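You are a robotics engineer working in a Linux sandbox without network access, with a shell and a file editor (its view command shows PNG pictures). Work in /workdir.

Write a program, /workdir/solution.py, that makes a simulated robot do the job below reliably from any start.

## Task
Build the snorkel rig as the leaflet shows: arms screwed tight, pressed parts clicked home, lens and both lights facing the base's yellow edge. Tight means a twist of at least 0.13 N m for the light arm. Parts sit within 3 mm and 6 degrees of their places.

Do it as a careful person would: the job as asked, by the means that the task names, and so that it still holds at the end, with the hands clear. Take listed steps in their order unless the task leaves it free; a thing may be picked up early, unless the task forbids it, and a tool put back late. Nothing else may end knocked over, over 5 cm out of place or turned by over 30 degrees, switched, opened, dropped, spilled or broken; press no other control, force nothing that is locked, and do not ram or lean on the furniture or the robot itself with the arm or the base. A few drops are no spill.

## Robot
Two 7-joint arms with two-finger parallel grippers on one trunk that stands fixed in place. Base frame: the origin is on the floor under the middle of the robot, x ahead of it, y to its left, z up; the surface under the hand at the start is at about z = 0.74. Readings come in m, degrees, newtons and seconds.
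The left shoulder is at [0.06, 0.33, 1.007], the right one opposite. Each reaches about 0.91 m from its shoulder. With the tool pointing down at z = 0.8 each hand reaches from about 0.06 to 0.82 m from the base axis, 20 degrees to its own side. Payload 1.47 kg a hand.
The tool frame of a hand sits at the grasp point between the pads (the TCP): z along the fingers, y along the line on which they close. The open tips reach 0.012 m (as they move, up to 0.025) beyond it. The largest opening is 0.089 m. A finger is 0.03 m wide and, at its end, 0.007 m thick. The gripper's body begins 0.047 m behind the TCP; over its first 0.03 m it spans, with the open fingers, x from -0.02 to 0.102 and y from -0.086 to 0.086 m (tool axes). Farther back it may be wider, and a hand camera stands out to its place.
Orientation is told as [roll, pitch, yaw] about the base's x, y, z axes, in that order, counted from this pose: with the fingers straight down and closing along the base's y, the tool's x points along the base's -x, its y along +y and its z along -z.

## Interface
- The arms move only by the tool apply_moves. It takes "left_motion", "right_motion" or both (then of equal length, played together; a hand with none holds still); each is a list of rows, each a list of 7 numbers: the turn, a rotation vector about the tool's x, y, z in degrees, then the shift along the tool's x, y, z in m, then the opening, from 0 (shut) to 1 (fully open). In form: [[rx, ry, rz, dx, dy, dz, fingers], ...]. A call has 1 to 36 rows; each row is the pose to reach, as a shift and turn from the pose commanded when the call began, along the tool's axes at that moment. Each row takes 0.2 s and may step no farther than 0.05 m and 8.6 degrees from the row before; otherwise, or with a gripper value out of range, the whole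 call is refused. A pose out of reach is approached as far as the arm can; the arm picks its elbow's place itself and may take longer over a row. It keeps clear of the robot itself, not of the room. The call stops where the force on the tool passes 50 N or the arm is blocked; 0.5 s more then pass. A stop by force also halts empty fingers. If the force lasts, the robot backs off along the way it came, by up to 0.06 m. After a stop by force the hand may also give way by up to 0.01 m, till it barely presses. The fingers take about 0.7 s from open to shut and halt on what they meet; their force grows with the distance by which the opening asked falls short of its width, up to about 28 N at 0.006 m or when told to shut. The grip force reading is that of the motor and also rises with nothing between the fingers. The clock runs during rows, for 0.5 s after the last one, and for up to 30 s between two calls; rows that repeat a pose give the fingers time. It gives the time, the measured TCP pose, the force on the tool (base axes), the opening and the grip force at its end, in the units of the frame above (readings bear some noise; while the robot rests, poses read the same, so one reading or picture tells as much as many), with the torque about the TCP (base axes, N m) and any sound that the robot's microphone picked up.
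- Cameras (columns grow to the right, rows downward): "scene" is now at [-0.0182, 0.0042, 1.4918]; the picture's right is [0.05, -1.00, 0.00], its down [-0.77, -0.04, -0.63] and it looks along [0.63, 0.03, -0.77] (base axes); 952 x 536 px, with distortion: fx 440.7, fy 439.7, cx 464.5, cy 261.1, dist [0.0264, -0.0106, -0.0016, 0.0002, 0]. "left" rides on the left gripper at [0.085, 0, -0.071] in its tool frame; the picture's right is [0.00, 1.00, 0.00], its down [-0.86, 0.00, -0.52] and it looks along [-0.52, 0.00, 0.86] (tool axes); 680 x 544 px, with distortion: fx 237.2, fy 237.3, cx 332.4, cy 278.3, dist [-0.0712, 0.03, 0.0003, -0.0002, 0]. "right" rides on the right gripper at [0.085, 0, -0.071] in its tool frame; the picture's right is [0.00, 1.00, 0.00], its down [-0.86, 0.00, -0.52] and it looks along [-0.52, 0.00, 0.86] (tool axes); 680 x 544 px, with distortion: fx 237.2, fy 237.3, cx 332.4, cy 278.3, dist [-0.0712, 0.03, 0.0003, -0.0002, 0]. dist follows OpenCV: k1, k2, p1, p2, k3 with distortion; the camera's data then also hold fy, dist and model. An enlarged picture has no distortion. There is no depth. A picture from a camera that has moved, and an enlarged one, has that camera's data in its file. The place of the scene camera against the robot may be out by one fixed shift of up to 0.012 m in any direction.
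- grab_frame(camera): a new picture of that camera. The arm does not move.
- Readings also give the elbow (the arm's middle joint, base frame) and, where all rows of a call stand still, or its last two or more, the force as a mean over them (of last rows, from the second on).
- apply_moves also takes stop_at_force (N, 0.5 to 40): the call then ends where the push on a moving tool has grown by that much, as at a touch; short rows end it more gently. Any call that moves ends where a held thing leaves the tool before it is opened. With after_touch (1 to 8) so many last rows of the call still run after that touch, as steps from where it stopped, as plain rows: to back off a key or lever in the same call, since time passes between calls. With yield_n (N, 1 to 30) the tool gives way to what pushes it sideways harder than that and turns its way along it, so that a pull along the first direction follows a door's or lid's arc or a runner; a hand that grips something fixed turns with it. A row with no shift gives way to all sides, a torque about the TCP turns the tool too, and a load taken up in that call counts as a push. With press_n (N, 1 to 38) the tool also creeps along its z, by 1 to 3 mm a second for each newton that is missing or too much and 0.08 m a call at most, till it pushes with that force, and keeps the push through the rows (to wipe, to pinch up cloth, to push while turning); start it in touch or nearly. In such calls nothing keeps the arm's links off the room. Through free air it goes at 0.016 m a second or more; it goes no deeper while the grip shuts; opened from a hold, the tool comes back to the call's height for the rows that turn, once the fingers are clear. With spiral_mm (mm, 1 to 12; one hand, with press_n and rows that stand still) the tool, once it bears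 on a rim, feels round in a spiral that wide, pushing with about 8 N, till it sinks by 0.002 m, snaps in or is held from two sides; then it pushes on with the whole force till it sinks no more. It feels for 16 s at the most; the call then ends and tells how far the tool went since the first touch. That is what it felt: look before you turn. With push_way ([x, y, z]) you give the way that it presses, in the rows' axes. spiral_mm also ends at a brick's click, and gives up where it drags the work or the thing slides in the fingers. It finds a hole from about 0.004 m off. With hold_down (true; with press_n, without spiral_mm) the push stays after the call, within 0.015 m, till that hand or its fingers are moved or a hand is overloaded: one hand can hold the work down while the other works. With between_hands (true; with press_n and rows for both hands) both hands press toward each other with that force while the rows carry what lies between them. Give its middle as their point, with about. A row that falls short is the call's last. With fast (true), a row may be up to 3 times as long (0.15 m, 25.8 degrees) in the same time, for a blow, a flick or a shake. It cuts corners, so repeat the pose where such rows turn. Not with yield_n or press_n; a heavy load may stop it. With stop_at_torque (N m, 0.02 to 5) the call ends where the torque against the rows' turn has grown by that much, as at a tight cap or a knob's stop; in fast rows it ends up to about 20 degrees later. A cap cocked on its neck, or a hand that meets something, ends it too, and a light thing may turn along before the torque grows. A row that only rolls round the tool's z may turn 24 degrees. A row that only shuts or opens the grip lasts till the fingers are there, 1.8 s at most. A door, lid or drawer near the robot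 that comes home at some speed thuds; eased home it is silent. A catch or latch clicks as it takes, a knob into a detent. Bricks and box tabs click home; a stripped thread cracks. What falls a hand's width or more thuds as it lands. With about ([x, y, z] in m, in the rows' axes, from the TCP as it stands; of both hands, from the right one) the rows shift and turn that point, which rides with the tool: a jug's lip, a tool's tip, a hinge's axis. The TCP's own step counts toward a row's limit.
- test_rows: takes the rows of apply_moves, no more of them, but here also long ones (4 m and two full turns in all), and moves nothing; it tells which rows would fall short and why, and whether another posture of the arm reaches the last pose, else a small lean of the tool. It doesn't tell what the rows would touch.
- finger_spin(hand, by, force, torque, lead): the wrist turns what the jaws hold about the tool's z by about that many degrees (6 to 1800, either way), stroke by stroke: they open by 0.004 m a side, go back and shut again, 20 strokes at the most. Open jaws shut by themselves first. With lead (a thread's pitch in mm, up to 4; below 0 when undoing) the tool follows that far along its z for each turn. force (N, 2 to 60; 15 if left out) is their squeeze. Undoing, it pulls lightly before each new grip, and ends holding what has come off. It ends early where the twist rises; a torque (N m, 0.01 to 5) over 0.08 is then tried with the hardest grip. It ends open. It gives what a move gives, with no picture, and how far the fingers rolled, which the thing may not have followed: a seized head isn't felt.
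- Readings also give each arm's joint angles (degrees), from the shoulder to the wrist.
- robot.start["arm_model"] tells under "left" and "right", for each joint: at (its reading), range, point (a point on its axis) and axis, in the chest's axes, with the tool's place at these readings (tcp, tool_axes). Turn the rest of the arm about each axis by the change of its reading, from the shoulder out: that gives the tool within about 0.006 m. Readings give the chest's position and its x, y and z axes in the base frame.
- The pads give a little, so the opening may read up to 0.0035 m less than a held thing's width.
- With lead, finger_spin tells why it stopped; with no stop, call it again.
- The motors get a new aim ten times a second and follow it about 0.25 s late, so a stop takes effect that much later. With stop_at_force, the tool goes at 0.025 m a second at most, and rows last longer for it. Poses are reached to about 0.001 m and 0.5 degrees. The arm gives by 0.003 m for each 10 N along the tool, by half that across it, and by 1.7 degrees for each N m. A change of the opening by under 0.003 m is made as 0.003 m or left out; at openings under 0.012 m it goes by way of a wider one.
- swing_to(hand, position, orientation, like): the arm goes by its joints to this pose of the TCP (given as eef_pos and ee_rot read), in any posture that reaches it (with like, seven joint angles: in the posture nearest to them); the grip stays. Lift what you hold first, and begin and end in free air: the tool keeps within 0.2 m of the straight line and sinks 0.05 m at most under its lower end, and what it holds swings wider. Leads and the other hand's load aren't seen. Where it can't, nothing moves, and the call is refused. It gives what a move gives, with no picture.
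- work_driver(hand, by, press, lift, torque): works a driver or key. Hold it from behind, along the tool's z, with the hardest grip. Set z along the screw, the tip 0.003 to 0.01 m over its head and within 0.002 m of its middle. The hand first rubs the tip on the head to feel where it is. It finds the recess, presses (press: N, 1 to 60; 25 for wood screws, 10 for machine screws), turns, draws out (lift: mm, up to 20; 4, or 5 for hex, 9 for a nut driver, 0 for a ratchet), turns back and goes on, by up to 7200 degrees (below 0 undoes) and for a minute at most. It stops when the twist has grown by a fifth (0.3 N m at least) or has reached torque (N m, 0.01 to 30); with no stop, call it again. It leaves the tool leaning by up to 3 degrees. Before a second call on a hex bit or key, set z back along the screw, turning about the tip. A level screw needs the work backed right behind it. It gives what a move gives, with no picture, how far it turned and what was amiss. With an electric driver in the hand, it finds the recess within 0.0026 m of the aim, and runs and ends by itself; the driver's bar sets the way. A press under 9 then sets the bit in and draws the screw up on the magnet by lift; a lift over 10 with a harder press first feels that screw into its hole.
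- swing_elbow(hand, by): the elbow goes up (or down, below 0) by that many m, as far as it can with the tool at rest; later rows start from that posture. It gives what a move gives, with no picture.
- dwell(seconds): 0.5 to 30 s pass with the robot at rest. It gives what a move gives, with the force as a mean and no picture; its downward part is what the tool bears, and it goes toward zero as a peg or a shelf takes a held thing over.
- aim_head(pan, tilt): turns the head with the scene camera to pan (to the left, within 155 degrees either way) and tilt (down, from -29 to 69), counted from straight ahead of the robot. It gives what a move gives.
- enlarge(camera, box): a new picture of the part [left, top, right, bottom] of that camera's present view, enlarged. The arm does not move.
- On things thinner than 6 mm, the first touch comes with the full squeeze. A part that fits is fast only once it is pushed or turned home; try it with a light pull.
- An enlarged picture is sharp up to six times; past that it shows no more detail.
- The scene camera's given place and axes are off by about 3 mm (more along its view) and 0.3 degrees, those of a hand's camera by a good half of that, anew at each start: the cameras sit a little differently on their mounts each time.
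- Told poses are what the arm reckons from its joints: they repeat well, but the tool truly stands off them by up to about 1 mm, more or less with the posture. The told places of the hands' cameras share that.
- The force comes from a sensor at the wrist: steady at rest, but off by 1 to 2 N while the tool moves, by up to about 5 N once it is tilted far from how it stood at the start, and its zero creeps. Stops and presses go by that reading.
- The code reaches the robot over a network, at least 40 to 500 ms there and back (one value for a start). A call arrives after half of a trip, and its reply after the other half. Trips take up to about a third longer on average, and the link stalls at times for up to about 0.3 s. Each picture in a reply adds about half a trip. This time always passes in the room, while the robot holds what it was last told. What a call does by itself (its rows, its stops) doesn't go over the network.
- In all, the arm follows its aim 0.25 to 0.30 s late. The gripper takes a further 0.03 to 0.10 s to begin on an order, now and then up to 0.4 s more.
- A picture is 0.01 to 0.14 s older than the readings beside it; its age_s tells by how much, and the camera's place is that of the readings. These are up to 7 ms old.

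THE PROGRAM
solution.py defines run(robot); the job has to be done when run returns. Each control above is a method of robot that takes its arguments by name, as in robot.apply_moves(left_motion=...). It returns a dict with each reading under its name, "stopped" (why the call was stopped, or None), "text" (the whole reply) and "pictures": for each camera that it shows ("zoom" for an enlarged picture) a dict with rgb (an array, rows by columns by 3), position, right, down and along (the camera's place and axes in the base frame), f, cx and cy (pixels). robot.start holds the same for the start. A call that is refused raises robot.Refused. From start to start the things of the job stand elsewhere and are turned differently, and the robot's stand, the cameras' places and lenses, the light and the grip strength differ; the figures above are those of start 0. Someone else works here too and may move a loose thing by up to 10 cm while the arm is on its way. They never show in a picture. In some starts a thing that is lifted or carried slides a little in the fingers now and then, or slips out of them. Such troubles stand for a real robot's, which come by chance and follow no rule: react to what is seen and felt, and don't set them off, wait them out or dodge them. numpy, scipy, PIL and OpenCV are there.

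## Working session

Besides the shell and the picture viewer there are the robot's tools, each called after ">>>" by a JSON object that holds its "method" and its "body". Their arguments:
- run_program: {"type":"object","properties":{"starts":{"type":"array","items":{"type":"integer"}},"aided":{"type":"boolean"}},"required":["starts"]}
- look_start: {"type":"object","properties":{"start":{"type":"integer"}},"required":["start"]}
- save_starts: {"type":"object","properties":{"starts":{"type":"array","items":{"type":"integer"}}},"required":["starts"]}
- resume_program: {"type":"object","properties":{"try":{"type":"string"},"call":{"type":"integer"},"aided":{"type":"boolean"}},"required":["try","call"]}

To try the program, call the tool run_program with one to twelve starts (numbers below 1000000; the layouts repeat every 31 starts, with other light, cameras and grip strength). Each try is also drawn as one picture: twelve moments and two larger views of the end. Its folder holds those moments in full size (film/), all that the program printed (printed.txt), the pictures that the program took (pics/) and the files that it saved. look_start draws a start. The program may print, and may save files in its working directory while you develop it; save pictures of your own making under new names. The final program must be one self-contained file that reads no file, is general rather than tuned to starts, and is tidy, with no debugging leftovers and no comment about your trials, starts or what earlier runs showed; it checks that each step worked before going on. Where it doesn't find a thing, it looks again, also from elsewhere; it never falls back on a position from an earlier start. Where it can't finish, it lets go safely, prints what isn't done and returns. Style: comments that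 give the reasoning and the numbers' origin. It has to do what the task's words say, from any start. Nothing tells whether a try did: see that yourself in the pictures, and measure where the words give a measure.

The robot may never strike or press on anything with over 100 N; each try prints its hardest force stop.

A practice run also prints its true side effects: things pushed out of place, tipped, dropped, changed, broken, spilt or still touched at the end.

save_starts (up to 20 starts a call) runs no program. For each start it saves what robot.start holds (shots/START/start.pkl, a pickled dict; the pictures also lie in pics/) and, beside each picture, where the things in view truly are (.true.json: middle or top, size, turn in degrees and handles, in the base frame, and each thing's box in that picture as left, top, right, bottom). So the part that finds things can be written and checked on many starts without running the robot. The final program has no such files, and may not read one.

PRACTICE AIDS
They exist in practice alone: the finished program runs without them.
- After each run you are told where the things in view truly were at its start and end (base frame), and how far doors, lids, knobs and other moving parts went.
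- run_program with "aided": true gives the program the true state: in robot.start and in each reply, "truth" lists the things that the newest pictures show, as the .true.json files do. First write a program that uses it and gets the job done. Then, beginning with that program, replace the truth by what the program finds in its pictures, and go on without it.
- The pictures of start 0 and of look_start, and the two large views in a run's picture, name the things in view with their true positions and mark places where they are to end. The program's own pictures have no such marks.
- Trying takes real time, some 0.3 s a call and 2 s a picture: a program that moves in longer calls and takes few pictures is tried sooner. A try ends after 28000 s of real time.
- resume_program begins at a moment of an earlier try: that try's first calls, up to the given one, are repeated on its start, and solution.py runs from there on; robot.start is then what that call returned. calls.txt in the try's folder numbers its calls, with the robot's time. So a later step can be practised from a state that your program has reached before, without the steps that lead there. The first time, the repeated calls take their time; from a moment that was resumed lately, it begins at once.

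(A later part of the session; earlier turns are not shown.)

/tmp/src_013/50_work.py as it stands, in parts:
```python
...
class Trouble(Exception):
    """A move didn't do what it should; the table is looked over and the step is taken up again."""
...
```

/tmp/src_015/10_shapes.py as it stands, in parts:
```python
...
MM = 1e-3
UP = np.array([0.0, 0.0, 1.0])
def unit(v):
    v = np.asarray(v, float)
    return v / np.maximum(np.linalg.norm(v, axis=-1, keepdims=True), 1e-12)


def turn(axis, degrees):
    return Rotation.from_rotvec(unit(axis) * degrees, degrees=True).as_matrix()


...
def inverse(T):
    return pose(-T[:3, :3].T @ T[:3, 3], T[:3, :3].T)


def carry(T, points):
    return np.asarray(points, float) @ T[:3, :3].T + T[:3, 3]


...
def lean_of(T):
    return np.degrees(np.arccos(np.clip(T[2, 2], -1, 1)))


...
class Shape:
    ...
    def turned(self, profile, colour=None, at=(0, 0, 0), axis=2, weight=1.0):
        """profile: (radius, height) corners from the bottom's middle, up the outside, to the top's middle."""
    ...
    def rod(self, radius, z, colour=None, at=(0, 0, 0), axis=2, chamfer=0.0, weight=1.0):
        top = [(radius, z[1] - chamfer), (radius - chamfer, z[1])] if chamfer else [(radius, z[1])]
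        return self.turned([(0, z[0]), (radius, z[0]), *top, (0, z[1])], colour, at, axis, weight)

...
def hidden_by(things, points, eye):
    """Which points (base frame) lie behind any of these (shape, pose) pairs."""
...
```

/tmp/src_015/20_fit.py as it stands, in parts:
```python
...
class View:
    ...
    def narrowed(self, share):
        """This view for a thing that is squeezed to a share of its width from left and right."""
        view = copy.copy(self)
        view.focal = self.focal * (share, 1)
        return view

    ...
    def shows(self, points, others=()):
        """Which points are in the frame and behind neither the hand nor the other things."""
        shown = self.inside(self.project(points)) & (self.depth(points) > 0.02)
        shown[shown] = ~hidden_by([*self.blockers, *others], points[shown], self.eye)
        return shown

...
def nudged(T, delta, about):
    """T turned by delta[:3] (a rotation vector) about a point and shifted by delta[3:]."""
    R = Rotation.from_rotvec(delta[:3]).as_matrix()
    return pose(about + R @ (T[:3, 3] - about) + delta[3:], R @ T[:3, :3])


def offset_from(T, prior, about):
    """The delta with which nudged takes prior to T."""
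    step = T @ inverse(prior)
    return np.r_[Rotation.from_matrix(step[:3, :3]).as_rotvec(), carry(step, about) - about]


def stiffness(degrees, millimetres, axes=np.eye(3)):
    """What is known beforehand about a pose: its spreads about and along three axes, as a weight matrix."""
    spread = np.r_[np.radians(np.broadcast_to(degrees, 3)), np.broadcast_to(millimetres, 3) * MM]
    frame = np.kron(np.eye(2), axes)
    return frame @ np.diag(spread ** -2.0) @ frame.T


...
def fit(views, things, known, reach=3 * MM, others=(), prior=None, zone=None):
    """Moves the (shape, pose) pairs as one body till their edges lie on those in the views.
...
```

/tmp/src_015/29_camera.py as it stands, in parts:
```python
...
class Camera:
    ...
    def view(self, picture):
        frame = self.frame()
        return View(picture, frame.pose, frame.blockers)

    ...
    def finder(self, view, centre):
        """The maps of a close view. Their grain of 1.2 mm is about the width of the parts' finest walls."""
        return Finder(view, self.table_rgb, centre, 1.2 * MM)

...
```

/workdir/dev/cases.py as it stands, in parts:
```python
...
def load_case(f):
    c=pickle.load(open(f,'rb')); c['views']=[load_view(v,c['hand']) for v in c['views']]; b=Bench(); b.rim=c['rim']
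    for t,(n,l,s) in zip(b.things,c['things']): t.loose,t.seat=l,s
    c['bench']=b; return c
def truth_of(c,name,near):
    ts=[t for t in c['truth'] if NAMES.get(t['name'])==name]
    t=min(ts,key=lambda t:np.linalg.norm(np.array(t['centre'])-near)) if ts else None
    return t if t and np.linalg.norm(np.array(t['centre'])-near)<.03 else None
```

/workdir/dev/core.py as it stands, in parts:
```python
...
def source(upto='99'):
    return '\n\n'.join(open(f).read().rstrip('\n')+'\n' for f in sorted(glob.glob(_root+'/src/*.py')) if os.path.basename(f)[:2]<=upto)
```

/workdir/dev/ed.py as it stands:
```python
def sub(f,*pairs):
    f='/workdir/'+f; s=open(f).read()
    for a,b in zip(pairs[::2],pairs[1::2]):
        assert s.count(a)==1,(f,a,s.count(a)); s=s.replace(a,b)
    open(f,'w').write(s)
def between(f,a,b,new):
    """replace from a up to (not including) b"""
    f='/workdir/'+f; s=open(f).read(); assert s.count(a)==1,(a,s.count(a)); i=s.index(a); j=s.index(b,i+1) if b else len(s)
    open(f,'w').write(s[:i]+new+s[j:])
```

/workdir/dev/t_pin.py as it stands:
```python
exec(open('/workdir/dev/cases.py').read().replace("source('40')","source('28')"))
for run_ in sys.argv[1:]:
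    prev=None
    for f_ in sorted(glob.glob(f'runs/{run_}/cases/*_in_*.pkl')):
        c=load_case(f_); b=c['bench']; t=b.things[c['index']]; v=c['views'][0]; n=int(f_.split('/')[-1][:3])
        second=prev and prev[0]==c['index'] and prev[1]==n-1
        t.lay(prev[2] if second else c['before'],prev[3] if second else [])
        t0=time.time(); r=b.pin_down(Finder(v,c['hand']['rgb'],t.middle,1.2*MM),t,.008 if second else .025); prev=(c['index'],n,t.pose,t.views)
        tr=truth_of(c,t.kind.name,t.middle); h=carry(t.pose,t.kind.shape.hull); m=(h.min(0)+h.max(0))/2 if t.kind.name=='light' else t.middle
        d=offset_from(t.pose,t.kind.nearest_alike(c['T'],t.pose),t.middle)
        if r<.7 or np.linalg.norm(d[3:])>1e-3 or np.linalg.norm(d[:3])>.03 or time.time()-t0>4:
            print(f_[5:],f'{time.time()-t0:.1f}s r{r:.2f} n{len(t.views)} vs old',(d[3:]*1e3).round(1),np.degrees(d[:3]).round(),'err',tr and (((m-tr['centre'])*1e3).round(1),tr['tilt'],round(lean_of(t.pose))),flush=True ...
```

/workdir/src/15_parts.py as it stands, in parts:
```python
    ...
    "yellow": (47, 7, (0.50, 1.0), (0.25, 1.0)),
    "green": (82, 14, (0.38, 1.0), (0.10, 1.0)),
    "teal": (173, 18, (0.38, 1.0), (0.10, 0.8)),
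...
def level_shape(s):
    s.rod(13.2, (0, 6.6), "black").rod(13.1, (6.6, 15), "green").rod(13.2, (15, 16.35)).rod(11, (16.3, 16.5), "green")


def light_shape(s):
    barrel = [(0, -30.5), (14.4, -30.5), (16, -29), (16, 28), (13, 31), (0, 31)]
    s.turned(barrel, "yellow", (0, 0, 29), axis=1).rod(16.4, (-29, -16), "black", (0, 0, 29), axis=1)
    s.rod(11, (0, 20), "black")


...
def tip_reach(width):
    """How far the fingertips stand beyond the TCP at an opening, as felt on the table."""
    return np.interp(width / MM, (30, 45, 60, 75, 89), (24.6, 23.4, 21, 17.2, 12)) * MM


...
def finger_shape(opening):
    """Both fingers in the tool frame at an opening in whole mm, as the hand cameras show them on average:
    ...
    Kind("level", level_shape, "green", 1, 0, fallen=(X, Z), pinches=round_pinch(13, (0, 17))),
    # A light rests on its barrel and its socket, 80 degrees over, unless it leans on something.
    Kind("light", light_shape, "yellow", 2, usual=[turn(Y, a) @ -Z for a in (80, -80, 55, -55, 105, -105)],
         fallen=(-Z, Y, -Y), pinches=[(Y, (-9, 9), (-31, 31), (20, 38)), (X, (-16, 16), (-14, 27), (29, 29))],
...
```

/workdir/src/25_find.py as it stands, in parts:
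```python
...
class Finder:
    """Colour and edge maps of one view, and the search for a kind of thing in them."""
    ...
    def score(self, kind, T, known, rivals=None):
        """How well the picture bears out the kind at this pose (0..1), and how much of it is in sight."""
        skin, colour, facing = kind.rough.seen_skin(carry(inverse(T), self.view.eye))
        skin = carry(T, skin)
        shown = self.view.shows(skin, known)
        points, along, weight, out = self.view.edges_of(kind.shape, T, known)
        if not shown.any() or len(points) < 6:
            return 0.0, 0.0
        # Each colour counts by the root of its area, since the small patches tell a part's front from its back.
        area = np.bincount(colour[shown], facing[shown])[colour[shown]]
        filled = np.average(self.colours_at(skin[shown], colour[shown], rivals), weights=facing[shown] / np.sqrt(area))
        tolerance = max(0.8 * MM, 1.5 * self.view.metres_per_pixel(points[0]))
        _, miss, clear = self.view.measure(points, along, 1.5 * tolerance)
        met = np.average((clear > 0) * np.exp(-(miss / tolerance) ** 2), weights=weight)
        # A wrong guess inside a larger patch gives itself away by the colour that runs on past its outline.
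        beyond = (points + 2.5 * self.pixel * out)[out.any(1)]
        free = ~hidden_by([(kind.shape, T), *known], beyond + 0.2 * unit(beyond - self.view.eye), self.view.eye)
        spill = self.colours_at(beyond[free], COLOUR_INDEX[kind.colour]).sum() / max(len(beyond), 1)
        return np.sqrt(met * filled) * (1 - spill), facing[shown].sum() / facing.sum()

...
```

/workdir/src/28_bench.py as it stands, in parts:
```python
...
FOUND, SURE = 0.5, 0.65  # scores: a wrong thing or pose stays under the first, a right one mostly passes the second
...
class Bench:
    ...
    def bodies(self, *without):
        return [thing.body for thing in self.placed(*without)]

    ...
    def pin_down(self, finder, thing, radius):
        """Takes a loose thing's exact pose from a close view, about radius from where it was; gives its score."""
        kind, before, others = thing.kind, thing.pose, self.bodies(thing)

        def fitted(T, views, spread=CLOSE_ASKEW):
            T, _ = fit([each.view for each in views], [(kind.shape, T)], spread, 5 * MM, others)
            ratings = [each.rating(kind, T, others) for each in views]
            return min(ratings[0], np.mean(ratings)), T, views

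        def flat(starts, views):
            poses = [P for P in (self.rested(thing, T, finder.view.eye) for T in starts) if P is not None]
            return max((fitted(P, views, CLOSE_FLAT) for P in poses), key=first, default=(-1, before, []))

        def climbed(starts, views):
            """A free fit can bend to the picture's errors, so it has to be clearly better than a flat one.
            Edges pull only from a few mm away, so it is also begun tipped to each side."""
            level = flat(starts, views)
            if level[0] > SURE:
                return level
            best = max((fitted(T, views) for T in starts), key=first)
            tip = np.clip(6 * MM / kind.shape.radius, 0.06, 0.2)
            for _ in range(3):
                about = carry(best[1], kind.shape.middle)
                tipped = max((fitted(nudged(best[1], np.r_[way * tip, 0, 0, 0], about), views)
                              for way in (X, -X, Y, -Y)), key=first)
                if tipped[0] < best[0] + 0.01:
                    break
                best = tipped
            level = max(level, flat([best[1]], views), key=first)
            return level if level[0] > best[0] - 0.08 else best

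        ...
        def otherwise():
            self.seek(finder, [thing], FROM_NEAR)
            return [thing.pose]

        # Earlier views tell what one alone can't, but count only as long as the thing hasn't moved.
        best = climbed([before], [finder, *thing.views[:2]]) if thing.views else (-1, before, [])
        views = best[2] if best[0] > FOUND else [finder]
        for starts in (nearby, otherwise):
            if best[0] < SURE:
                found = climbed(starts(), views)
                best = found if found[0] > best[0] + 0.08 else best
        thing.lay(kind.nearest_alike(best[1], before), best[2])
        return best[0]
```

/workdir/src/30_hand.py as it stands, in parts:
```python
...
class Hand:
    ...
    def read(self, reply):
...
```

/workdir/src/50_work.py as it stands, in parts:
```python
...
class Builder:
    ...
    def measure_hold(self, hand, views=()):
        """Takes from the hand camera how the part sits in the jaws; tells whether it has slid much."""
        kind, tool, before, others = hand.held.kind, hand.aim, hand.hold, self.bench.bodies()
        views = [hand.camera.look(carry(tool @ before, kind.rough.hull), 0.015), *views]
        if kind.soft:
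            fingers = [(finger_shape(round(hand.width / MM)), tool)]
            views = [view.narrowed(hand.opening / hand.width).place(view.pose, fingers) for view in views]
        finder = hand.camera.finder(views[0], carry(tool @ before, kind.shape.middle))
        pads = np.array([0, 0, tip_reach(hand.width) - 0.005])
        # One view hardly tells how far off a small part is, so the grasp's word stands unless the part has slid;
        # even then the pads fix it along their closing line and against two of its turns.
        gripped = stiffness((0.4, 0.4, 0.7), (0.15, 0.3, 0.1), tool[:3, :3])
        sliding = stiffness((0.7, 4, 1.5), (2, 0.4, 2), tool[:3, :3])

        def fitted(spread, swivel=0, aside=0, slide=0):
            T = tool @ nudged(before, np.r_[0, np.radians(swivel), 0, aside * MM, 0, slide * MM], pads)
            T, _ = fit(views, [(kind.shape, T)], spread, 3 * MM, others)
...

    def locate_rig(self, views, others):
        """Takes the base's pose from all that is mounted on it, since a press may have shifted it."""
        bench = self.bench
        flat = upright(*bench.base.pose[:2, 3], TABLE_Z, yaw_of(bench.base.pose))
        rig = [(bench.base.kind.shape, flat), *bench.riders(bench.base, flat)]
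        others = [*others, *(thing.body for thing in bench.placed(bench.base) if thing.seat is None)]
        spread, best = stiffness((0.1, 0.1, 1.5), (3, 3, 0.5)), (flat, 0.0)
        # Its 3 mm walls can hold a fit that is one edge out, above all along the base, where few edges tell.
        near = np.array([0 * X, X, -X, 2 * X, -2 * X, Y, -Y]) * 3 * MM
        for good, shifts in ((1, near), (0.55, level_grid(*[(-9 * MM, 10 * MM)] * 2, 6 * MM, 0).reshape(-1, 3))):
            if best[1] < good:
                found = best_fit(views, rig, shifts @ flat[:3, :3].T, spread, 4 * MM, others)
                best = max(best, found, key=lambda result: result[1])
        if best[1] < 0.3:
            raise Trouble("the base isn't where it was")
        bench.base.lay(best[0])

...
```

View /workdir/pics/m.png

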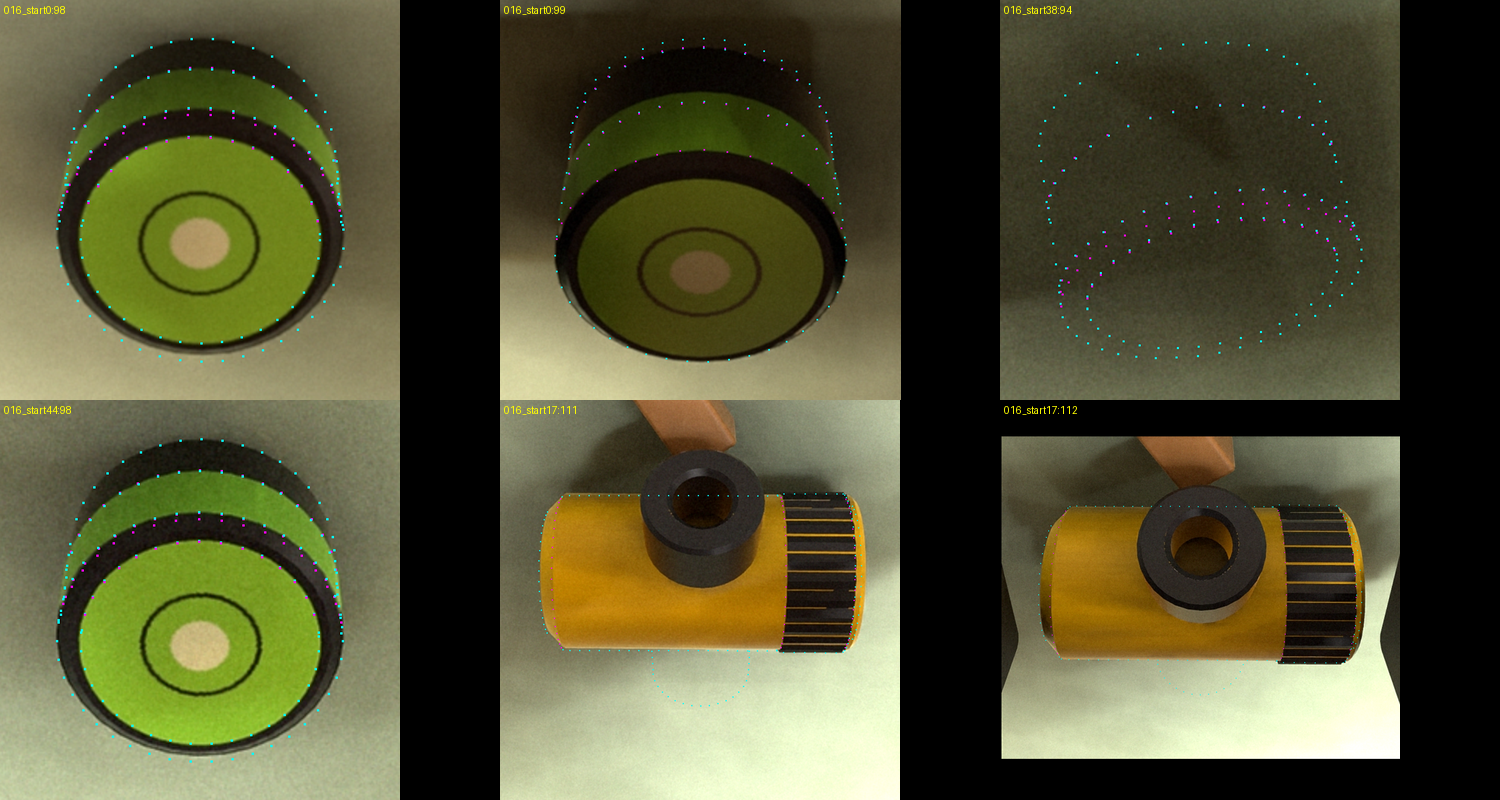

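```bash
cd /workdir && sed -n '/^class Shape/,/def gap/p' src/10_shapes.py | head -130; W=200 dev/lg 016_start17 | grep -B8 -A6 "#113"
```

```text
class Shape:
    """A rigid thing made of boxes and turned pieces (sizes given in mm, kept in m).

    It holds what the rest needs of it: solids (what hides things and what a hand may hit), edge
    samples (to fit its pose in a picture) and coloured skin samples (to find and recognise it).
    """

    def __init__(self, build, step):
        self.step = step
        self.solids, self.rims, self.barrels, self.patches = [], [], [], []
        build(self)

        def stacked(rows, width, lengths):
            table = np.vstack(rows).astype(float) if rows else np.zeros((0, width))
            table[:, lengths] *= MM
            return table
        self.solids = stacked(self.solids, 7, [0, 1, 2, 3, 4, 5])
        self.rims = stacked(self.rims, 15, [0, 1, 2, 12])
        self.barrels = stacked(self.barrels, 9, [0, 1, 2, 6])
        self.patches = stacked(self.patches, 8, [0, 1, 2])
        self.colours = set(self.patches[:, 6])
        self.hull = np.vstack([self.rims[:, :3] + self.rims[:, 12:13] * self.rims[:, i:i + 3] for i in (6, 9)])
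        low, high = self.hull.min(0), self.hull.max(0)
        self.middle, self.top = (low + high) / 2, high[2]
        self.radius = np.linalg.norm(self.hull - self.middle, axis=1).max()

    def _rim(self, points, along, side1, side2, bevel, weight):
        n = len(points)
        self.rims.append(np.c_[points, np.broadcast_to(along, (n, 3)), np.broadcast_to(side1, (n, 3)),
                               np.broadcast_to(side2, (n, 3)), np.tile([bevel, weight, len(self.solids)], (n, 1))])

    def _patch(self, points, normals, colour):
        if colour:
            n = len(points)
            self.patches.append(np.c_[points, np.broadcast_to(normals, (n, 3)),
                                      np.tile([COLOUR_INDEX[colour], len(self.solids)], (n, 1))])

    def box(self, x, y, z, colour=None, bevel=0.0, weight=1.0):
        low, high = np.sort(np.array([x, y, z], float), axis=1).T
        middle, half, axes = (low + high) / 2, (high - low) / 2, np.eye(3)
        for i in range(3):
            j, k = (i + 1) % 3, (i + 2) % 3
            run = spaced(-half[i] + bevel, half[i] - bevel, self.step)[:, None] * axes[i]
            for sj, sk in itertools.product((-1, 1), repeat=2):
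                corner = middle + sj * (half[j] - bevel) * axes[j] + sk * (half[k] - bevel) * axes[k]
                self._rim(corner + run, axes[i], sj * axes[j], sk * axes[k], bevel, weight)
            a, b = np.meshgrid(spaced(-half[j], half[j], 2 * self.step), spaced(-half[k], half[k], 2 * self.step))
            for s in (-1, 1):
                self._patch(middle + s * half[i] * axes[i] + a.reshape(-1, 1) * axes[j] + b.reshape(-1, 1) * axes[k],
                            s * axes[i], colour)
        self.solids.append([*middle, *half, -1])
        return self

    def turned(self, profile, colour=None, at=(0, 0, 0), axis=2, weight=1.0):
        """profile: (radius, height) corners from the bottom's middle, up the outside, to the top's middle."""
        profile, at, axes = np.array(profile, float), np.array(at, float), np.eye(3)
        w, u, v = axes[axis], axes[(axis + 1) % 3], axes[(axis + 2) % 3]
        edge = np.diff(profile, axis=0)
        normal = unit(np.c_[edge[:, 1], -edge[:, 0]])

        def spokes(radius, step):
            angle = spaced(0, 2 * np.pi, min(step / max(radius, 1e-6), np.pi / 6))[:, None]
            return np.cos(angle) * u + np.sin(angle) * v

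        for i in range(1, len(profile) - 1):
            out = spokes(profile[i, 0], self.step)
            self._rim(at + profile[i, 0] * out + profile[i, 1] * w, np.cross(w, out),
                      normal[i - 1, 0] * out + normal[i - 1, 1] * w, normal[i, 0] * out + normal[i, 1] * w, 0.0, weight)
        for i, (start, way) in enumerate(zip(profile, edge)):
            if normal[i, 0] > 0.999:
                run = spaced(start[1], start[1] + way[1], self.step)[:, None]
                self.barrels.append(np.c_[at + run * w, np.tile([*w, start[0], weight, len(self.solids)], (len(run), 1))])
            if normal[i, 0] > -0.5:
                for t in spaced(0, 1, 2 * self.step / np.linalg.norm(way)):
                    radius, height = start + t * way
                    out = spokes(radius, 2 * self.step)
                    self._patch(at + radius * out + height * w, normal[i, 0] * out + normal[i, 1] * w, colour)
        low, high, radius = profile[:, 1].min(), profile[:, 1].max(), profile[:, 0].max()
        self.solids.append([*(at + w * (low + high) / 2), *(radius * (u + v) + w * (high - low) / 2), axis])
        return self

    def rod(self, radius, z, colour=None, at=(0, 0, 0), axis=2, chamfer=0.0, weight=1.0):
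        top = [(radius, z[1] - chamfer), (radius - chamfer, z[1])] if chamfer else [(radius, z[1])]
        return self.turned([(0, z[0]), (radius, z[0]), *top, (0, z[1])], colour, at, axis, weight)

    def hides(self, points, eye, owners=None):
        """Which of the points lie behind one of the solids (their own left out) as seen from eye."""
        ray = eye - points
        hidden = np.zeros(len(points), bool)
        ray = np.where(np.abs(ray) < 1e-9, 1e-9, ray)
        for n, solid in enumerate(self.solids):
            start, half, axis = points - solid[:3], solid[3:6] - 0.15 * MM, int(solid[6])
            a, b = (-half - start) / ray, (half - start) / ray
            enter, leave = np.minimum(a, b).max(1), np.maximum(a, b).min(1)
            if axis >= 0:
                flat = [i for i in range(3) if i != axis]
                s, r = start[:, flat], ray[:, flat]
                rr, sr = (r * r).sum(1), (s * r).sum(1)
                square = sr * sr - rr * ((s * s).sum(1) - half[flat[0]] ** 2)
                root = np.sqrt(np.maximum(square, 0))
                enter, leave = np.maximum(enter, (-sr - root) / rr), np.minimum(leave, (-sr + root) / rr)
            hit = (leave > np.maximum(enter, 0)) & (enter < 1)
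            hidden |= hit if owners is None else hit & (owners != n)
        return hidden

    def gap(self, points):
1137c469 go l [634 108 861]y159l[0 0] 8s 
1137c470 inspect light l [653 115.9 750.1]y-30.4l80.1 d[-4.6 6.9 -7.1]r[81.1 146.7 -0.3] 0.73 n1 #110
1137c470 ROUTE light 0.5s l0(0.8)d16w62 l0(0.7)d16w62 l40(1.6)d16w62 l40(2.4)d16w62
1142c473 go l [678 102 830]y151l[0 0] 5s 
1142c474 inspect light l [653 115.8 750.1]y-29.9l80.0 d[0 -0.1 -0.1]r[0.1 0 0 ] 0.69 n2 #111
1147c477 inspect light l d[-0.1 -0.2 -0.1]r[-0.1 0.1 0 ] 0.71 n3 #112
1153c480 ROUTE light held 0.5s l0(0.7)d16w62 l40(1.6)d16w62 l40(2.4)d16w62
1161c482 go l [334 -43 796]y30l[0 0] 8s 
1161c483 SLID hold light w61.9 d[0.5 0.1 -0.1]r[-0.4 17.2 -0.5] [0.66 0.74] #113
1161c483 ROUTE light held 0.5s l17(0.8)d16w62 l40(1.6)d16w62 l40(2.4)d16w62
1165c485 go l [330 -45 796]y30l[8 -15] 4s 
1165c486 hold light w61.9 d[0 0 0]r[0 0 0] [0.74 0.74] #114
1175c492 inspect light l d[-7.6 -5 -0.5]r[0 0 -1] 0.82 n1 #115
1175c492 route light 0.1s l40(1.7)d16w62 l40(2.4)d16w62
1183c494 go l [283 -72 815]y-151l[19 -35] 8s 
```

```bash
cd /workdir && python3 - <<'E'
exec(open('/workdir/dev/ed.py').read())
sub('src/15_parts.py','"green": (82, 14,','"green": (78, 18,',
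'''    s.rod(13.2, (0, 6.6), "black").rod(13.1, (6.6, 15), "green").rod(13.2, (15, 16.35)).rod(11, (16.3, 16.5), "green")''',
'''    s.rod(13.1, (0, 6.6), "black").rod(13, (6.6, 14.9), "green")
    s.rod(13.1, (14.9, 16.4), chamfer=0.7).rod(11, (16.3, 16.5), "green")''',
'''    s.rod(11, (0, 20), "black")''','''    s.turned([(0, 0), (10.1, 0), (11, 0.9), (11, 20), (0, 20)], "black").rod(5.3, (-0.05, 0.1))''',
'''usual=[turn(Y, a) @ -Z for a in (80, -80, 55, -55, 105, -105)],''','''usual=[turn(Y, a) @ -Z for a in (80, -80, 55, -55, 105, -105, 135, -135, 165, -165)],''',
'''unless it leans on something.''','''unless it leans or its bezel's ribs hold it.''')
sub('src/28_bench.py','''        kind, before, others = thing.kind, thing.pose, self.bodies(thing)

        def fitted(T, views, spread''','''        kind, before, others = thing.kind, thing.pose, self.bodies(thing)
        sure = 0.85 if kind.askew else SURE  # a light's barrel fits however it is rolled

        def fitted(T, views, spread''','if level[0] > SURE:','if level[0] > sure:','if best[0] < SURE:','if best[0] < sure:')
E
cat > dev/t_hold.py <<'E'
exec(open('/workdir/dev/cases.py').read().replace("source('40')","source('28')"))
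rows=[]
for f_ in sorted(sum((glob.glob(f'runs/{r}/cases/*_hold_*.pkl') for r in sys.argv[1:]),[])):
    c=load_case(f_); b=c['bench']; h=c['hand']; kind=b.things[h['held']].kind; tool=h['aim']; before=c['before']; others=b.bodies(); views=c['views']
    if kind.soft:
        for v in views: v.focal=v.focal*(h['opening']/h['width'],1); v.blockers=[(finger_shape(round(h['width']/MM)),tool)]
    F=Finder(views[0],h['rgb'],carry(tool@before,kind.shape.middle),1.2*MM); pads=np.array([0,0,tip_reach(h['width'])-.005])
    tr=truth_of(c,kind.name,carry(tool@before,kind.shape.middle))
    def fitted(spread,swivel=0,aside=0,slide=0):
        T=tool@nudged(before,np.r_[0,np.radians(swivel),0,aside*MM,0,slide*MM],pads)
        T,_=fit(views,[(kind.shape,T)],spread,3*MM,others); return F.score(kind,T,others)[0],inverse(tool)@T
    down=unit((-UP@tool[:3,:3])*(1,0,1)); ax=tool[:3,:3]@np.c_[np.cross(Y,down),Y,down]
    H=[fitted(stiffness((0.4,0.4,0.7),(0.15,0.3,0.1),tool[:3,:3])),
       max((fitted(stiffness((0.4,0.15,0.7),(0.1,0.3,2),ax),0,*(s*down[::2])) for s in (0,3,6,10,15,22)),key=first),
       max((fitted(stiffness((0.7,4,1.5),(2,.4,2),tool[:3,:3]),*s) for s in itertools.product((0,-10,10,-22,22),(0,),(0,5,10))),key=first)]
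    out=[]
    for s,hold in H:
        d=offset_from(hold,before,pads); e=(carry(tool@hold,kind.shape.middle)-tr['centre'])*1e3 if tr else np.full(3,np.nan)
        out.append((s,d[3]*1e3,d[5]*1e3,np.degrees(d[1]),np.hypot(*e[:2]),e[2],lean_of(tool@hold)-tr['tilt'] if tr else np.nan))
    rows.append((f_,kind.name,np.array(out)))
pickle.dump(rows,open('/tmp/holds.pkl','wb'))
for f_,n,o in rows:
    if o[0,0]<.7 or o[2,0]>o[0,0]+.07 or o[1,0]>o[0,0]+.05: print(f_[7:-4].replace('/cases','').replace('_start','s').replace('_hold',''),' | '.join(f"{r[0]:.2f} x{r[1]:.0f} z{r[2]:.0f} r{r[3]:.0f} e{r[4]:.0f},{r[5]:.0f},{r[6]:.0f}".replace('nan','').replace('-0','0') for r in o))
print(len(rows))
E
(time python3 dev/t_hold.py '015*' '016*') 2>&1 | tail -70 & python3 dev/t_pin.py 016_start17 016_start0 016_start38 | grep "light\|level" | cut -c1-150; wait
```

```text
5s4/034_filter 0.84 x0 z0 r0 e1,3,1 | 0.90 x0 z3 r0 e0,0,0 | 0.92 x1 z9 r-3 e1,-6,3
5s4/053_bar 0.51 x0 z0 r0 e1,0,-2 | 0.54 x0 z2 r0 e1,-1,-2 | 0.62 x1 z1 r-2 e0,0,0
5s4/058_bar 0.59 x0 z0 r0 e2,1,-17 | 0.60 x0 z0 r0 e2,1,-17 | 0.68 x5 z2 r-17 e1,0,0
5s4/059_bar 0.62 x0 z0 r0 e1,0,-1 | 0.62 x0 z0 r0 e1,0,-1 | 0.64 x0 z0 r-1 e2,0,0
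5s4/060_bar 0.68 x0 z0 r0 e1,1,-16 | 0.66 x0 z0 r0 e1,1,-16 | 0.69 x0 z0 r2 e1,2,-14
5s4/071_arm 0.50 x0 z0 r1 e,, | 0.50 x0 z2 r0 e,, | 0.50 x0 z1 r0 e,,
5s4/077_arm 0.42 x0 z0 r0 e0,-1,0 | 0.43 x0 z-1 r0 e0,0,0 | 0.43 x-3 z2 r1 e2,-3,1
5s4/081_arm 0.27 x0 z0 r0 e1,25,0 | 0.62 x0 z24 r0 e1,1,0 | 0.36 x-2 z13 r9 e1,12,9
5s4/084_arm 0.60 x0 z0 r0 e1,3,0 | 0.60 x0 z1 r0 e1,2,0 | 0.58 x0 z2 r-1 e1,1,1
6s0/005_housing 0.75 x1 z0 r-1 e1,0,1 | 0.87 x0 z2 r0 e1,-1,0 | 0.88 x0 z2 r-1 e1,-1,1
6s0/052_bar 0.49 x0 z0 r0 e2,2,0 | 0.65 x-4 z8 r0 e2,-6,-1 | 0.88 x1 z3 r0 e1,1,-1
6s0/064_arm 0.42 x0 z0 r0 e,, | 0.42 x0 z0 r0 e,, | 0.43 x-3 z5 r1 e,,
6s0/070_arm 0.47 x0 z0 r0 e1,2,0 | 0.48 x0 z1 r0 e1,1,0 | 0.48 x-1 z1 r0 e1,1,0
6s1/005_housing 0.60 x1 z0 r-1 e2,6,2 | 0.80 x-1 z5 r0 e2,1,0 | 0.80 x-1 z6 r-1 e2,1,1
6s1/008_housing 0.68 x0 z0 r0 e2,0,0 | 0.68 x0 z0 r0 e2,0,0 | 0.69 x0 z0 r0 e2,0,0
6s1/012_housing 0.76 x0 z0 r0 e0,1,0 | 0.90 x0 z2 r0 e0,-1,0 | 0.89 x0 z2 r0 e0,-1,0
6s1/063_arm 0.45 x0 z0 r0 e,, | 0.45 x0 z1 r0 e,, | 0.45 x0 z0 r0 e,,
6s1/069_arm 0.46 x0 z0 r0 e1,0,-1 | 0.46 x0 z0 r0 e1,1,-1 | 0.46 x-1 z1 r1 e2,-1,0
6s1/073_arm 0.47 x0 z0 r0 e1,-1,0 | 0.47 x0 z0 r0 e1,-1,0 | 0.47 x0 z0 r0 e1,-1,0
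6s1/110_light 0.86 x0 z0 r0 e1,0,-2 | 0.88 x0 z1 r0 e1,0,-2 | 0.96 x2 z-1 r14 e1,0,-16
6s1/125_light 0.61 x0 z0 r0 e,, | 0.89 x2 z2 r0 e,, | 0.90 x1 z3 r2 e,,
6s1/131_light 0.57 x0 z0 r0 e,, | 0.81 x2 z3 r0 e,, | 0.93 x3 z2 r5 e,,
6s17/005_housing 0.43 x0 z0 r0 e3,0,0 | 0.45 x-1 z1 r0 e3,-1,0 | 0.52 x1 z3 r0 e1,-1,0
6s17/015_housing 0.71 x1 z0 r0 e0,0,1 | 0.85 x0 z2 r0 e0,-2,0 | 0.86 x0 z2 r-1 e0,-2,1
6s17/059_bar 0.66 x0 z0 r0 e1,1,-1 | 0.66 x0 z-1 r0 e1,2,-1 | 0.67 x10 z4 r-2 e11,0,1
6s17/066_arm 0.46 x0 z0 r0 e,, | 0.46 x0 z0 r0 e,, | 0.46 x0 z0 r0 e,,
6s17/072_arm 0.46 x0 z0 r0 e1,1,-1 | 0.46 x0 z0 r0 e1,1,-1 | 0.45 x-1 z1 r1 e2,1,0
6s17/113_light 0.66 x0 z0 r0 e,, | 0.65 x0 z0 r0 e,, | 0.74 x-1 z0 r17 e,,
6s34/005_housing 0.64 x1 z0 r-2 e3,1,1 | 0.72 x0 z3 r0 e4,-1,0 | 0.77 x1 z2 r0 e2,0,-1
6s34/011_cartridge 0.76 x1 z0 r0 e1,1,0 | 0.78 x0 z2 r1 e2,0,0 | 0.89 x2 z11 r-8 e4,-9,8
6s34/018_cartridge 0.77 x0 z0 r1 e1,1,1 | 0.77 x0 z0 r0 e1,1,0 | 0.90 x0 z10 r-23 e7,-8,23
6s34/040_cartridge 0.82 x0 z0 r0 e2,0,-180 | 0.82 x0 z0 r0 e2,0,-180 | 0.93 x1 z10 r-9 e4,-9,-171
6s34/077_bar 0.74 x0 z0 r0 e1,3,-3 | 0.78 x-1 z1 r0 e1,1,-3 | 0.85 x1 z2 r-6 e2,2,3
6s34/082_bar 0.62 x0 z0 r-1 e1,0,1 | 0.64 x0 z0 r0 e1,0,0 | 0.63 x0 z0 r-1 e1,0,1
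6s34/089_arm 0.34 x0 z0 r0 e,, | 0.34 x0 z0 r0 e,, | 0.34 x1 z-1 r0 e,,
6s34/093_arm 0.50 x0 z0 r0 e,, | 0.50 x0 z0 r0 e,, | 0.51 x-1 z1 r1 e,,
6s34/099_arm 0.45 x0 z0 r0 e1,2,0 | 0.45 x0 z0 r0 e1,2,0 | 0.45 x0 z0 r0 e1,2,0
6s34/139_light 0.67 x0 z0 r0 e,, | 0.69 x-1 z1 r0 e,, | 0.75 x-1 z1 r-12 e,,
6s34/150_light 0.72 x0 z0 r0 e3,1,0 | 0.73 x0 z0 r0 e3,1,0 | 0.83 x-2 z2 r-9 e1,1,9
6s38/005_housing 0.68 x0 z0 r0 e0,1,0 | 0.81 x-1 z2 r0 e1,-1,-1 | 0.81 x-1 z2 r0 e1,-1,-1
6s38/055_arm 0.49 x0 z0 r1 e,, | 0.48 x0 z1 r0 e,, | 0.48 x0 z1 r0 e,,
6s38/061_arm 0.44 x0 z0 r0 e1,2,0 | 0.45 x0 z10 r0 e1,-8,0 | 0.44 x-2 z12 r2 e1,-10,2
6s38/101_level 0.50 x0 z0 r0 e2,-8,-25 | 0.53 x0 z-1 r0 e2,-7,-25 | 0.54 x1 z-3 r-14 e2,-5,-11
6s38/124_light 0.66 x0 z0 r0 e3,3,-1 | 0.87 x1 z2 r0 e3,1,-1 | 0.89 x1 z2 r-7 e1,1,6
6s44/005_housing 0.79 x0 z0 r0 e0,2,0 | 0.88 x0 z1 r0 e0,0,0 | 0.88 x-1 z1 r0 e0,0,0
6s44/060_arm 0.48 x0 z0 r0 e,, | 0.48 x0 z-1 r0 e,, | 0.48 x0 z0 r0 e,,
6s44/066_arm 0.43 x0 z0 r0 e1,1,0 | 0.42 x0 z0 r0 e1,1,0 | 0.42 x-1 z0 r0 e1,1,0
6s44/070_arm 0.48 x0 z0 r-1 e2,2,1 | 0.46 x0 z-2 r0 e2,4,1 | 0.47 x-1 z1 r0 e2,2,1
6s44/121_light 0.83 x0 z0 r0 e2,-1,1 | 0.87 x0 z1 r0 e2,-1,1 | 0.92 x0 z2 r-4 e0,-1,4
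174

real	2m26.898s
user	2m18.488s
sys	0m0.237s
016_start17/cases/107_in_light.pkl 4.4s r0.80 n2 vs old [ 0.  -0.   0.2] [-0.  0.  0.] err (array([ 2.9, -4.7,  0.9]), 80, 80)
016_start17/cases/110_in_light.pkl 1.9s r0.94 n1 vs old [-7.3  4.  -9. ] [ 76. 135.  -1.] err None
016_start17/cases/111_in_light.pkl 0.3s r0.90 n2 vs old [-7.5  3.9 -8.6] [ 76. 135.  -1.] err None
016_start17/cases/112_in_light.pkl 0.4s r0.92 n3 vs old [-7.5  4.  -8.6] [ 76. 135.  -1.] err None
016_start17/cases/115_in_light.pkl 1.6s r0.92 n1 vs old [10.3  5.7  4.2] [-78. 140.   0.] err None
016_start17/cases/116_in_light.pkl 0.1s r0.86 n2 vs old [10.2  5.8  4.3] [-78. 140.   0.] err None
016_start17/cases/117_in_light.pkl 0.1s r0.90 n3 vs old [10.3  5.8  4.3] [-78. 140.   0.] err None
016_start17/cases/129_in_light.pkl 1.6s r0.94 n1 vs old [-1.  -0.6 -0.1] [-0. -0. -0.] err (array([-4.7,  4.1,  1. ]), 80, 80)
016_start17/cases/130_in_light.pkl 0.1s r0.87 n2 vs old [-0.9 -0.4  0.3] [-0. -0. -0.] err (array([-4.7,  4.3,  1.3]), 80, 80)
016_start17/cases/135_in_light.pkl 1.5s r0.89 n1 vs old [ 0.6 -0.3  1.8] [-0. -0. -0.] err None
016_start0/cases/099_in_level.pkl 0.1s r0.74 n2 vs old [-0.7 -0.3 -1.2] [ 109. -143.    0.] err (array([-0.2,  0.2,  1.3]), 0, 0)
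016_start0/cases/101_in_level.pkl 0.1s r0.96 n1 vs old [ 0.5 -0.   0.9] [-0.  0. -0.] err (array([0.3, 0.1, 1.3]), 0, 0)
016_start0/cases/102_in_level.pkl 0.1s r0.72 n2 vs old [ 0.7  0.2 -1. ] [174.  47.  -0.] err (array([0.9, 0.1, 2.7]), 0, 0)
016_start0/cases/104_in_level.pkl 0.1s r0.97 n1 vs old [ 0.5 -0.   0.9] [ 0. -0.  0.] err (array([ 0.2, -0.1,  1.3]), 0, 0)
016_start0/cases/105_in_level.pkl 0.1s r0.81 n2 vs old [ 0.3  0.1 -1.1] [-178.   23.   -0.] err (array([ 0.7, -0.1,  2.4]), 0, 0)
016_start0/cases/108_in_level.pkl 0.1s r0.83 n2 vs old [-0.8 -0.1 -0.6] [166.  69.   1.] err (array([ 0.3, -1.1,  0.6]), 0, 0)
016_start0/cases/111_in_level.pkl 0.1s r0.71 n2 vs old [-1.1 -0.2  6.2] [ 21. 130.  -2.] err (array([ 0.9, -0.4,  1.2]), 0, 0)
016_start0/cases/114_in_level.pkl 0.1s r0.79 n2 vs old [ 0.4 -0.2 -1.2] [178.  24.   1.] err (array([ 0.8, -0.5,  1.7]), 0, 0)
016_start0/cases/117_in_level.pkl 0.1s r0.69 n2 vs old [-0.9 -0.3 -1.4] [  90. -156.    0.] err (array([ 1.4, -0.5,  1.5]), 0, 0)
016_start0/cases/125_in_light.pkl 1.5s r0.95 n1 vs old [ 0.2 -0.1  0.6] [-4.  1.  0.] err (array([1.2, 5.3, 0.8]), 80, 79)
016_start0/cases/126_in_light.pkl 0.2s r0.86 n2 vs old [-0.1 -0.   0.7] [-5.  3. -0.] err (array([1.4, 5.3, 1.2]), 80, 79)
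016_start0/cases/127_in_light.pkl 0.3s r0.87 n3 vs old [-0.1 -0.   0.6] [-5.  4. -0.] err (array([1.4, 5.4, 1.5]), 80, 79)
016_start38/cases/094_in_level.pkl 1.4s r0.68 n1 vs old [-13.8  -9.1  -4.4] [  21. -148.    2.] err None
016_start38/cases/102_in_level.pkl 0.3s r0.00 n1 vs old [-0.  -0.   0.5] [-0.  0.  0.] err (array([0.2, 0.7, 0.4]), 0, 0)
016_start38/cases/112_in_light.pkl 1.6s r0.95 n1 vs old [ 0.2 -0.2  0.7] [-4.  2.  0.] err None
016_start38/cases/114_in_light.pkl 0.4s r0.86 n3 vs old [ 0.  -0.2  0.3] [-5.  4. -0.] err None
016_start38/cases/117_in_light.pkl 1.5s r0.91 n1 vs old [0.  0.  0.3] [-1.  3. -0.] err (array([ 3.7, -0. , -0.9]), 101, 95)
016_start38/cases/118_in_light.pkl 0.2s r0.92 n2 vs old [0.1 0.1 0.4] [-1.  4. -0.] err (array([3.6, 0.2, 0.1]), 101, 100)
016_start38/cases/119_in_light.pkl 0.3s r0.91 n3 vs old [0.  0.  0.2] [-0.  2. -0.] err (array([ 3.6,  0.2, -0.1]), 101, 101)
016_start38/cases/131_in_light.pkl 1.5s r0.88 n1 vs old [0.2 0.6 2.3] [0. 0. 1.] err None
016_start38/cases/132_in_light.pkl 3.0s r0.78 n2 vs old [-0.7  1.2  2.4] [-0.  0.  0.] err None
```

```bash
cd /workdir && python3 - <<'E'
exec(open('/workdir/dev/ed.py').read())
between('src/50_work.py','        pads = np.array([0, 0, tip_reach(hand.width) - 0.005])','    def locate_rig',
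'''        pads, down = np.array([0, 0, tip_reach(hand.width) - 0.005]), unit(-tool[2, :3] * (1, 0, 1))
        # The pads fix the part along their closing line and against two of its turns, even when it slips.
        axes = tool[:3, :3] @ np.c_[np.cross(Y, down), Y, down]
        gripped = stiffness((0.4, 0.4, 0.7), (0.15, 0.3, 0.1), axes)
        sliding = stiffness((0.4, 0.15, 0.7), (0.3, 0.3, 2), axes)
        swivelling = stiffness((0.7, 4, 1.5), (2, 0.4, 2), axes)

        def fitted(spread, swivel=0, slide=0):
            """One view hardly tells a part that is turned and farther off from one that isn't. So the score
            has to pay for each mm and degree of slip, and least for a plain slide under the part's weight."""
            T = tool @ nudged(before, np.r_[0, np.radians(swivel), 0, slide * MM * down], pads)
            T, _ = fit(views, [(kind.shape, T)], spread, 3 * MM, others)
            slip = offset_from(inverse(tool) @ T, before, pads)
            degrees, (aside, sunk) = np.degrees(abs(slip[1])), np.abs(slip[3:] @ np.c_[np.cross(Y, down), down]) / MM
            score = finder.score(kind, T, others)[0]
            return score - min(0.2, 0.015 * degrees + 0.025 * aside + 0.007 * sunk), score, inverse(tool) @ T, slip

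        best = fitted(gripped)
        if best[0] < 0.85:
            best = max(best, *(fitted(sliding, 0, slide) for slide in (0, 3, 6, 10, 15, 22)), key=first)
        if best[0] < 0.75:
            starts = itertools.product((0, -10, 10, -22, 22, -40, 40), (0, 5, 10))
            best = max(best, *(fitted(swivelling, *start) for start in starts), key=first)
        _, score, hold, slip = best
        if score < 0.3:
            raise Trouble(f"the {kind.name} can't be made out in the hand")
        hand.hold, slid = hold, np.linalg.norm(slip[3:]) > 3 * MM or np.linalg.norm(slip[:3]) > np.radians(3)
        if slid:
            hand.firmness = max(hand.firmness - slip[5], MM)
        return slid

''')
sub('src/25_find.py','''        free = ~hidden_by([(kind.shape, T), *known], beyond + 0.2 * unit(beyond - self.view.eye), self.view.eye)''',
'''        free = self.view.shows(beyond + 0.2 * unit(beyond - self.view.eye), [(kind.shape, T), *known])''')
sub('src/15_parts.py','"green": (78, 18, (0.38, 1.0)','"green": (78, 18, (0.46, 1.0)')
E
cat dev/core.py | head -20
cat > dev/t_hold.py <<'E'
exec(open('/workdir/dev/cases.py').read().replace("source('40')","source('50')"))
from types import SimpleNamespace as NS
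n=0
for f_ in sorted(sum((glob.glob(f'runs/{r}/cases/*_hold_*.pkl') for r in sys.argv[1:]),[])):
    c=load_case(f_); b=c['bench']; h=c['hand']; thing=b.things[h['held']]; kind=thing.kind; tool=h['aim']; before=c['before']; views=c['views']; n+=1
    cam=NS(look=lambda *a:views[0],finder=lambda v,m:Finder(v,h['rgb'],m,1.2*MM))
    hand=NS(held=thing,aim=tool,hold=before,camera=cam,opening=h['opening'],width=h['width'],firmness=.02)
    B=Builder.__new__(Builder); B.bench=b; t0=time.time()
    try: r=B.measure_hold(hand,views[1:])
    except Trouble: r='TROUBLE'
    v=views[0].narrowed(h['opening']/h['width']) if kind.soft else views[0]
    s=cam.finder(v,carry(tool@before,kind.shape.middle)).score(kind,tool@hand.hold,b.bodies())[0]
    tr=truth_of(c,kind.name,carry(tool@before,kind.shape.middle)); d=offset_from(hand.hold,before,np.array([0,0,.019]))
    e=(carry(tool@hand.hold,kind.shape.middle)-tr['centre'])*1e3 if tr else np.zeros(3); et=abs(lean_of(tool@hand.hold)-tr['tilt'])%180 if tr else 0
    if r or s<.6 or np.hypot(*e[:2])>2.5 or abs(e[2])>2.5 or 2.5<et<170:
        print(f_[7:-4].replace('/cases','').replace('_start','s').replace('_hold',''),r or '',f"{s:.2f} x{d[3]*1e3:.0f} z{d[5]*1e3:.0f} r{np.degrees(d[1]):.0f}",tr and f"e{np.hypot(*e[:2]):.1f},{e[2]:.0f},{et:.0f}",flush=True)
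print(n)
E
python3 dev/t_hold.py '015*' '016_start0' '016_start1' '016_start17' > /tmp/a.txt & python3 dev/t_hold.py '016_start3*' '016_start44' '014*' > /tmp/b.txt 2>&1; wait; cat /tmp/a.txt /tmp/b.txt | paste - - | cut -c1-150;  python3 dev/v_hold.py 016_start38:102 016_start34:89 016_start44:66
```

```text
import glob,os
_root=os.path.dirname(os.path.dirname(os.path.abspath(__file__)))
def source(upto='99'):
    return '\n\n'.join(open(f).read().rstrip('\n')+'\n' for f in sorted(glob.glob(_root+'/src/*.py')) if os.path.basename(f)[:2]<=upto)
5s4/053_bar  0.58 x0 z1 r-0 e0.6,-1,2	5s4/054_bar  0.72 x-0 z-0 r-0 e3.7,1,15
5s4/058_bar  0.60 x0 z0 r-0 e2.3,1,17	5s4/060_bar  0.68 x-0 z0 r0 e1.5,1,16
5s4/081_arm True 0.84 x-0 z24 r-0 e0.9,1,0	5s4/084_arm  0.79 x0 z0 r-0 e1.0,3,0
6s0/076_float  0.87 x-0 z-0 r-0 e0.4,3,1	6s0/128_light  0.93 x0 z0 r0 e0.9,2,7
6s0/131_light  0.91 x-0 z0 r0 e0.8,1,6	6s1/005_housing True 0.81 x-1 z5 r-0 e2.3,1,0
6s1/125_light True 0.90 x1 z3 r0 None	6s1/131_light True 0.90 x3 z2 r-0 None
6s17/005_housing  0.52 x1 z3 r0 e0.5,-1,0	6s17/052_grip  0.88 x0 z0 r0 e1.9,3,1
99	4s4/008_grip True 0.87 x8 z-2 r-12 e1.2,-6,4
4s4/011_grip  0.64 x-0 z-1 r-0 e13.4,-12,15	<string>:703: RuntimeWarning: divide by zero encountered in divide
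  r = _umath_linalg.det(a, signature=signature)	Traceback (most recent call last):
  File "/workdir/dev/t_hold.py", line 9, in <module>	    try: r=B.measure_hold(hand,views[1:])
           ~~~~~~~~~~~~~~^^^^^^^^^^^^^^^^	  File "<string>", line 1867, in measure_hold
  File "<string>", line 1862, in fitted	  File "<string>", line 715, in offset_from
    u, s, vh = gufunc(a, signature=signature)	               ~~~~~~^^^^^^^^^^^^^^^^^^^^^^^^
numpy.linalg.LinAlgError: SVD did not converge	
```

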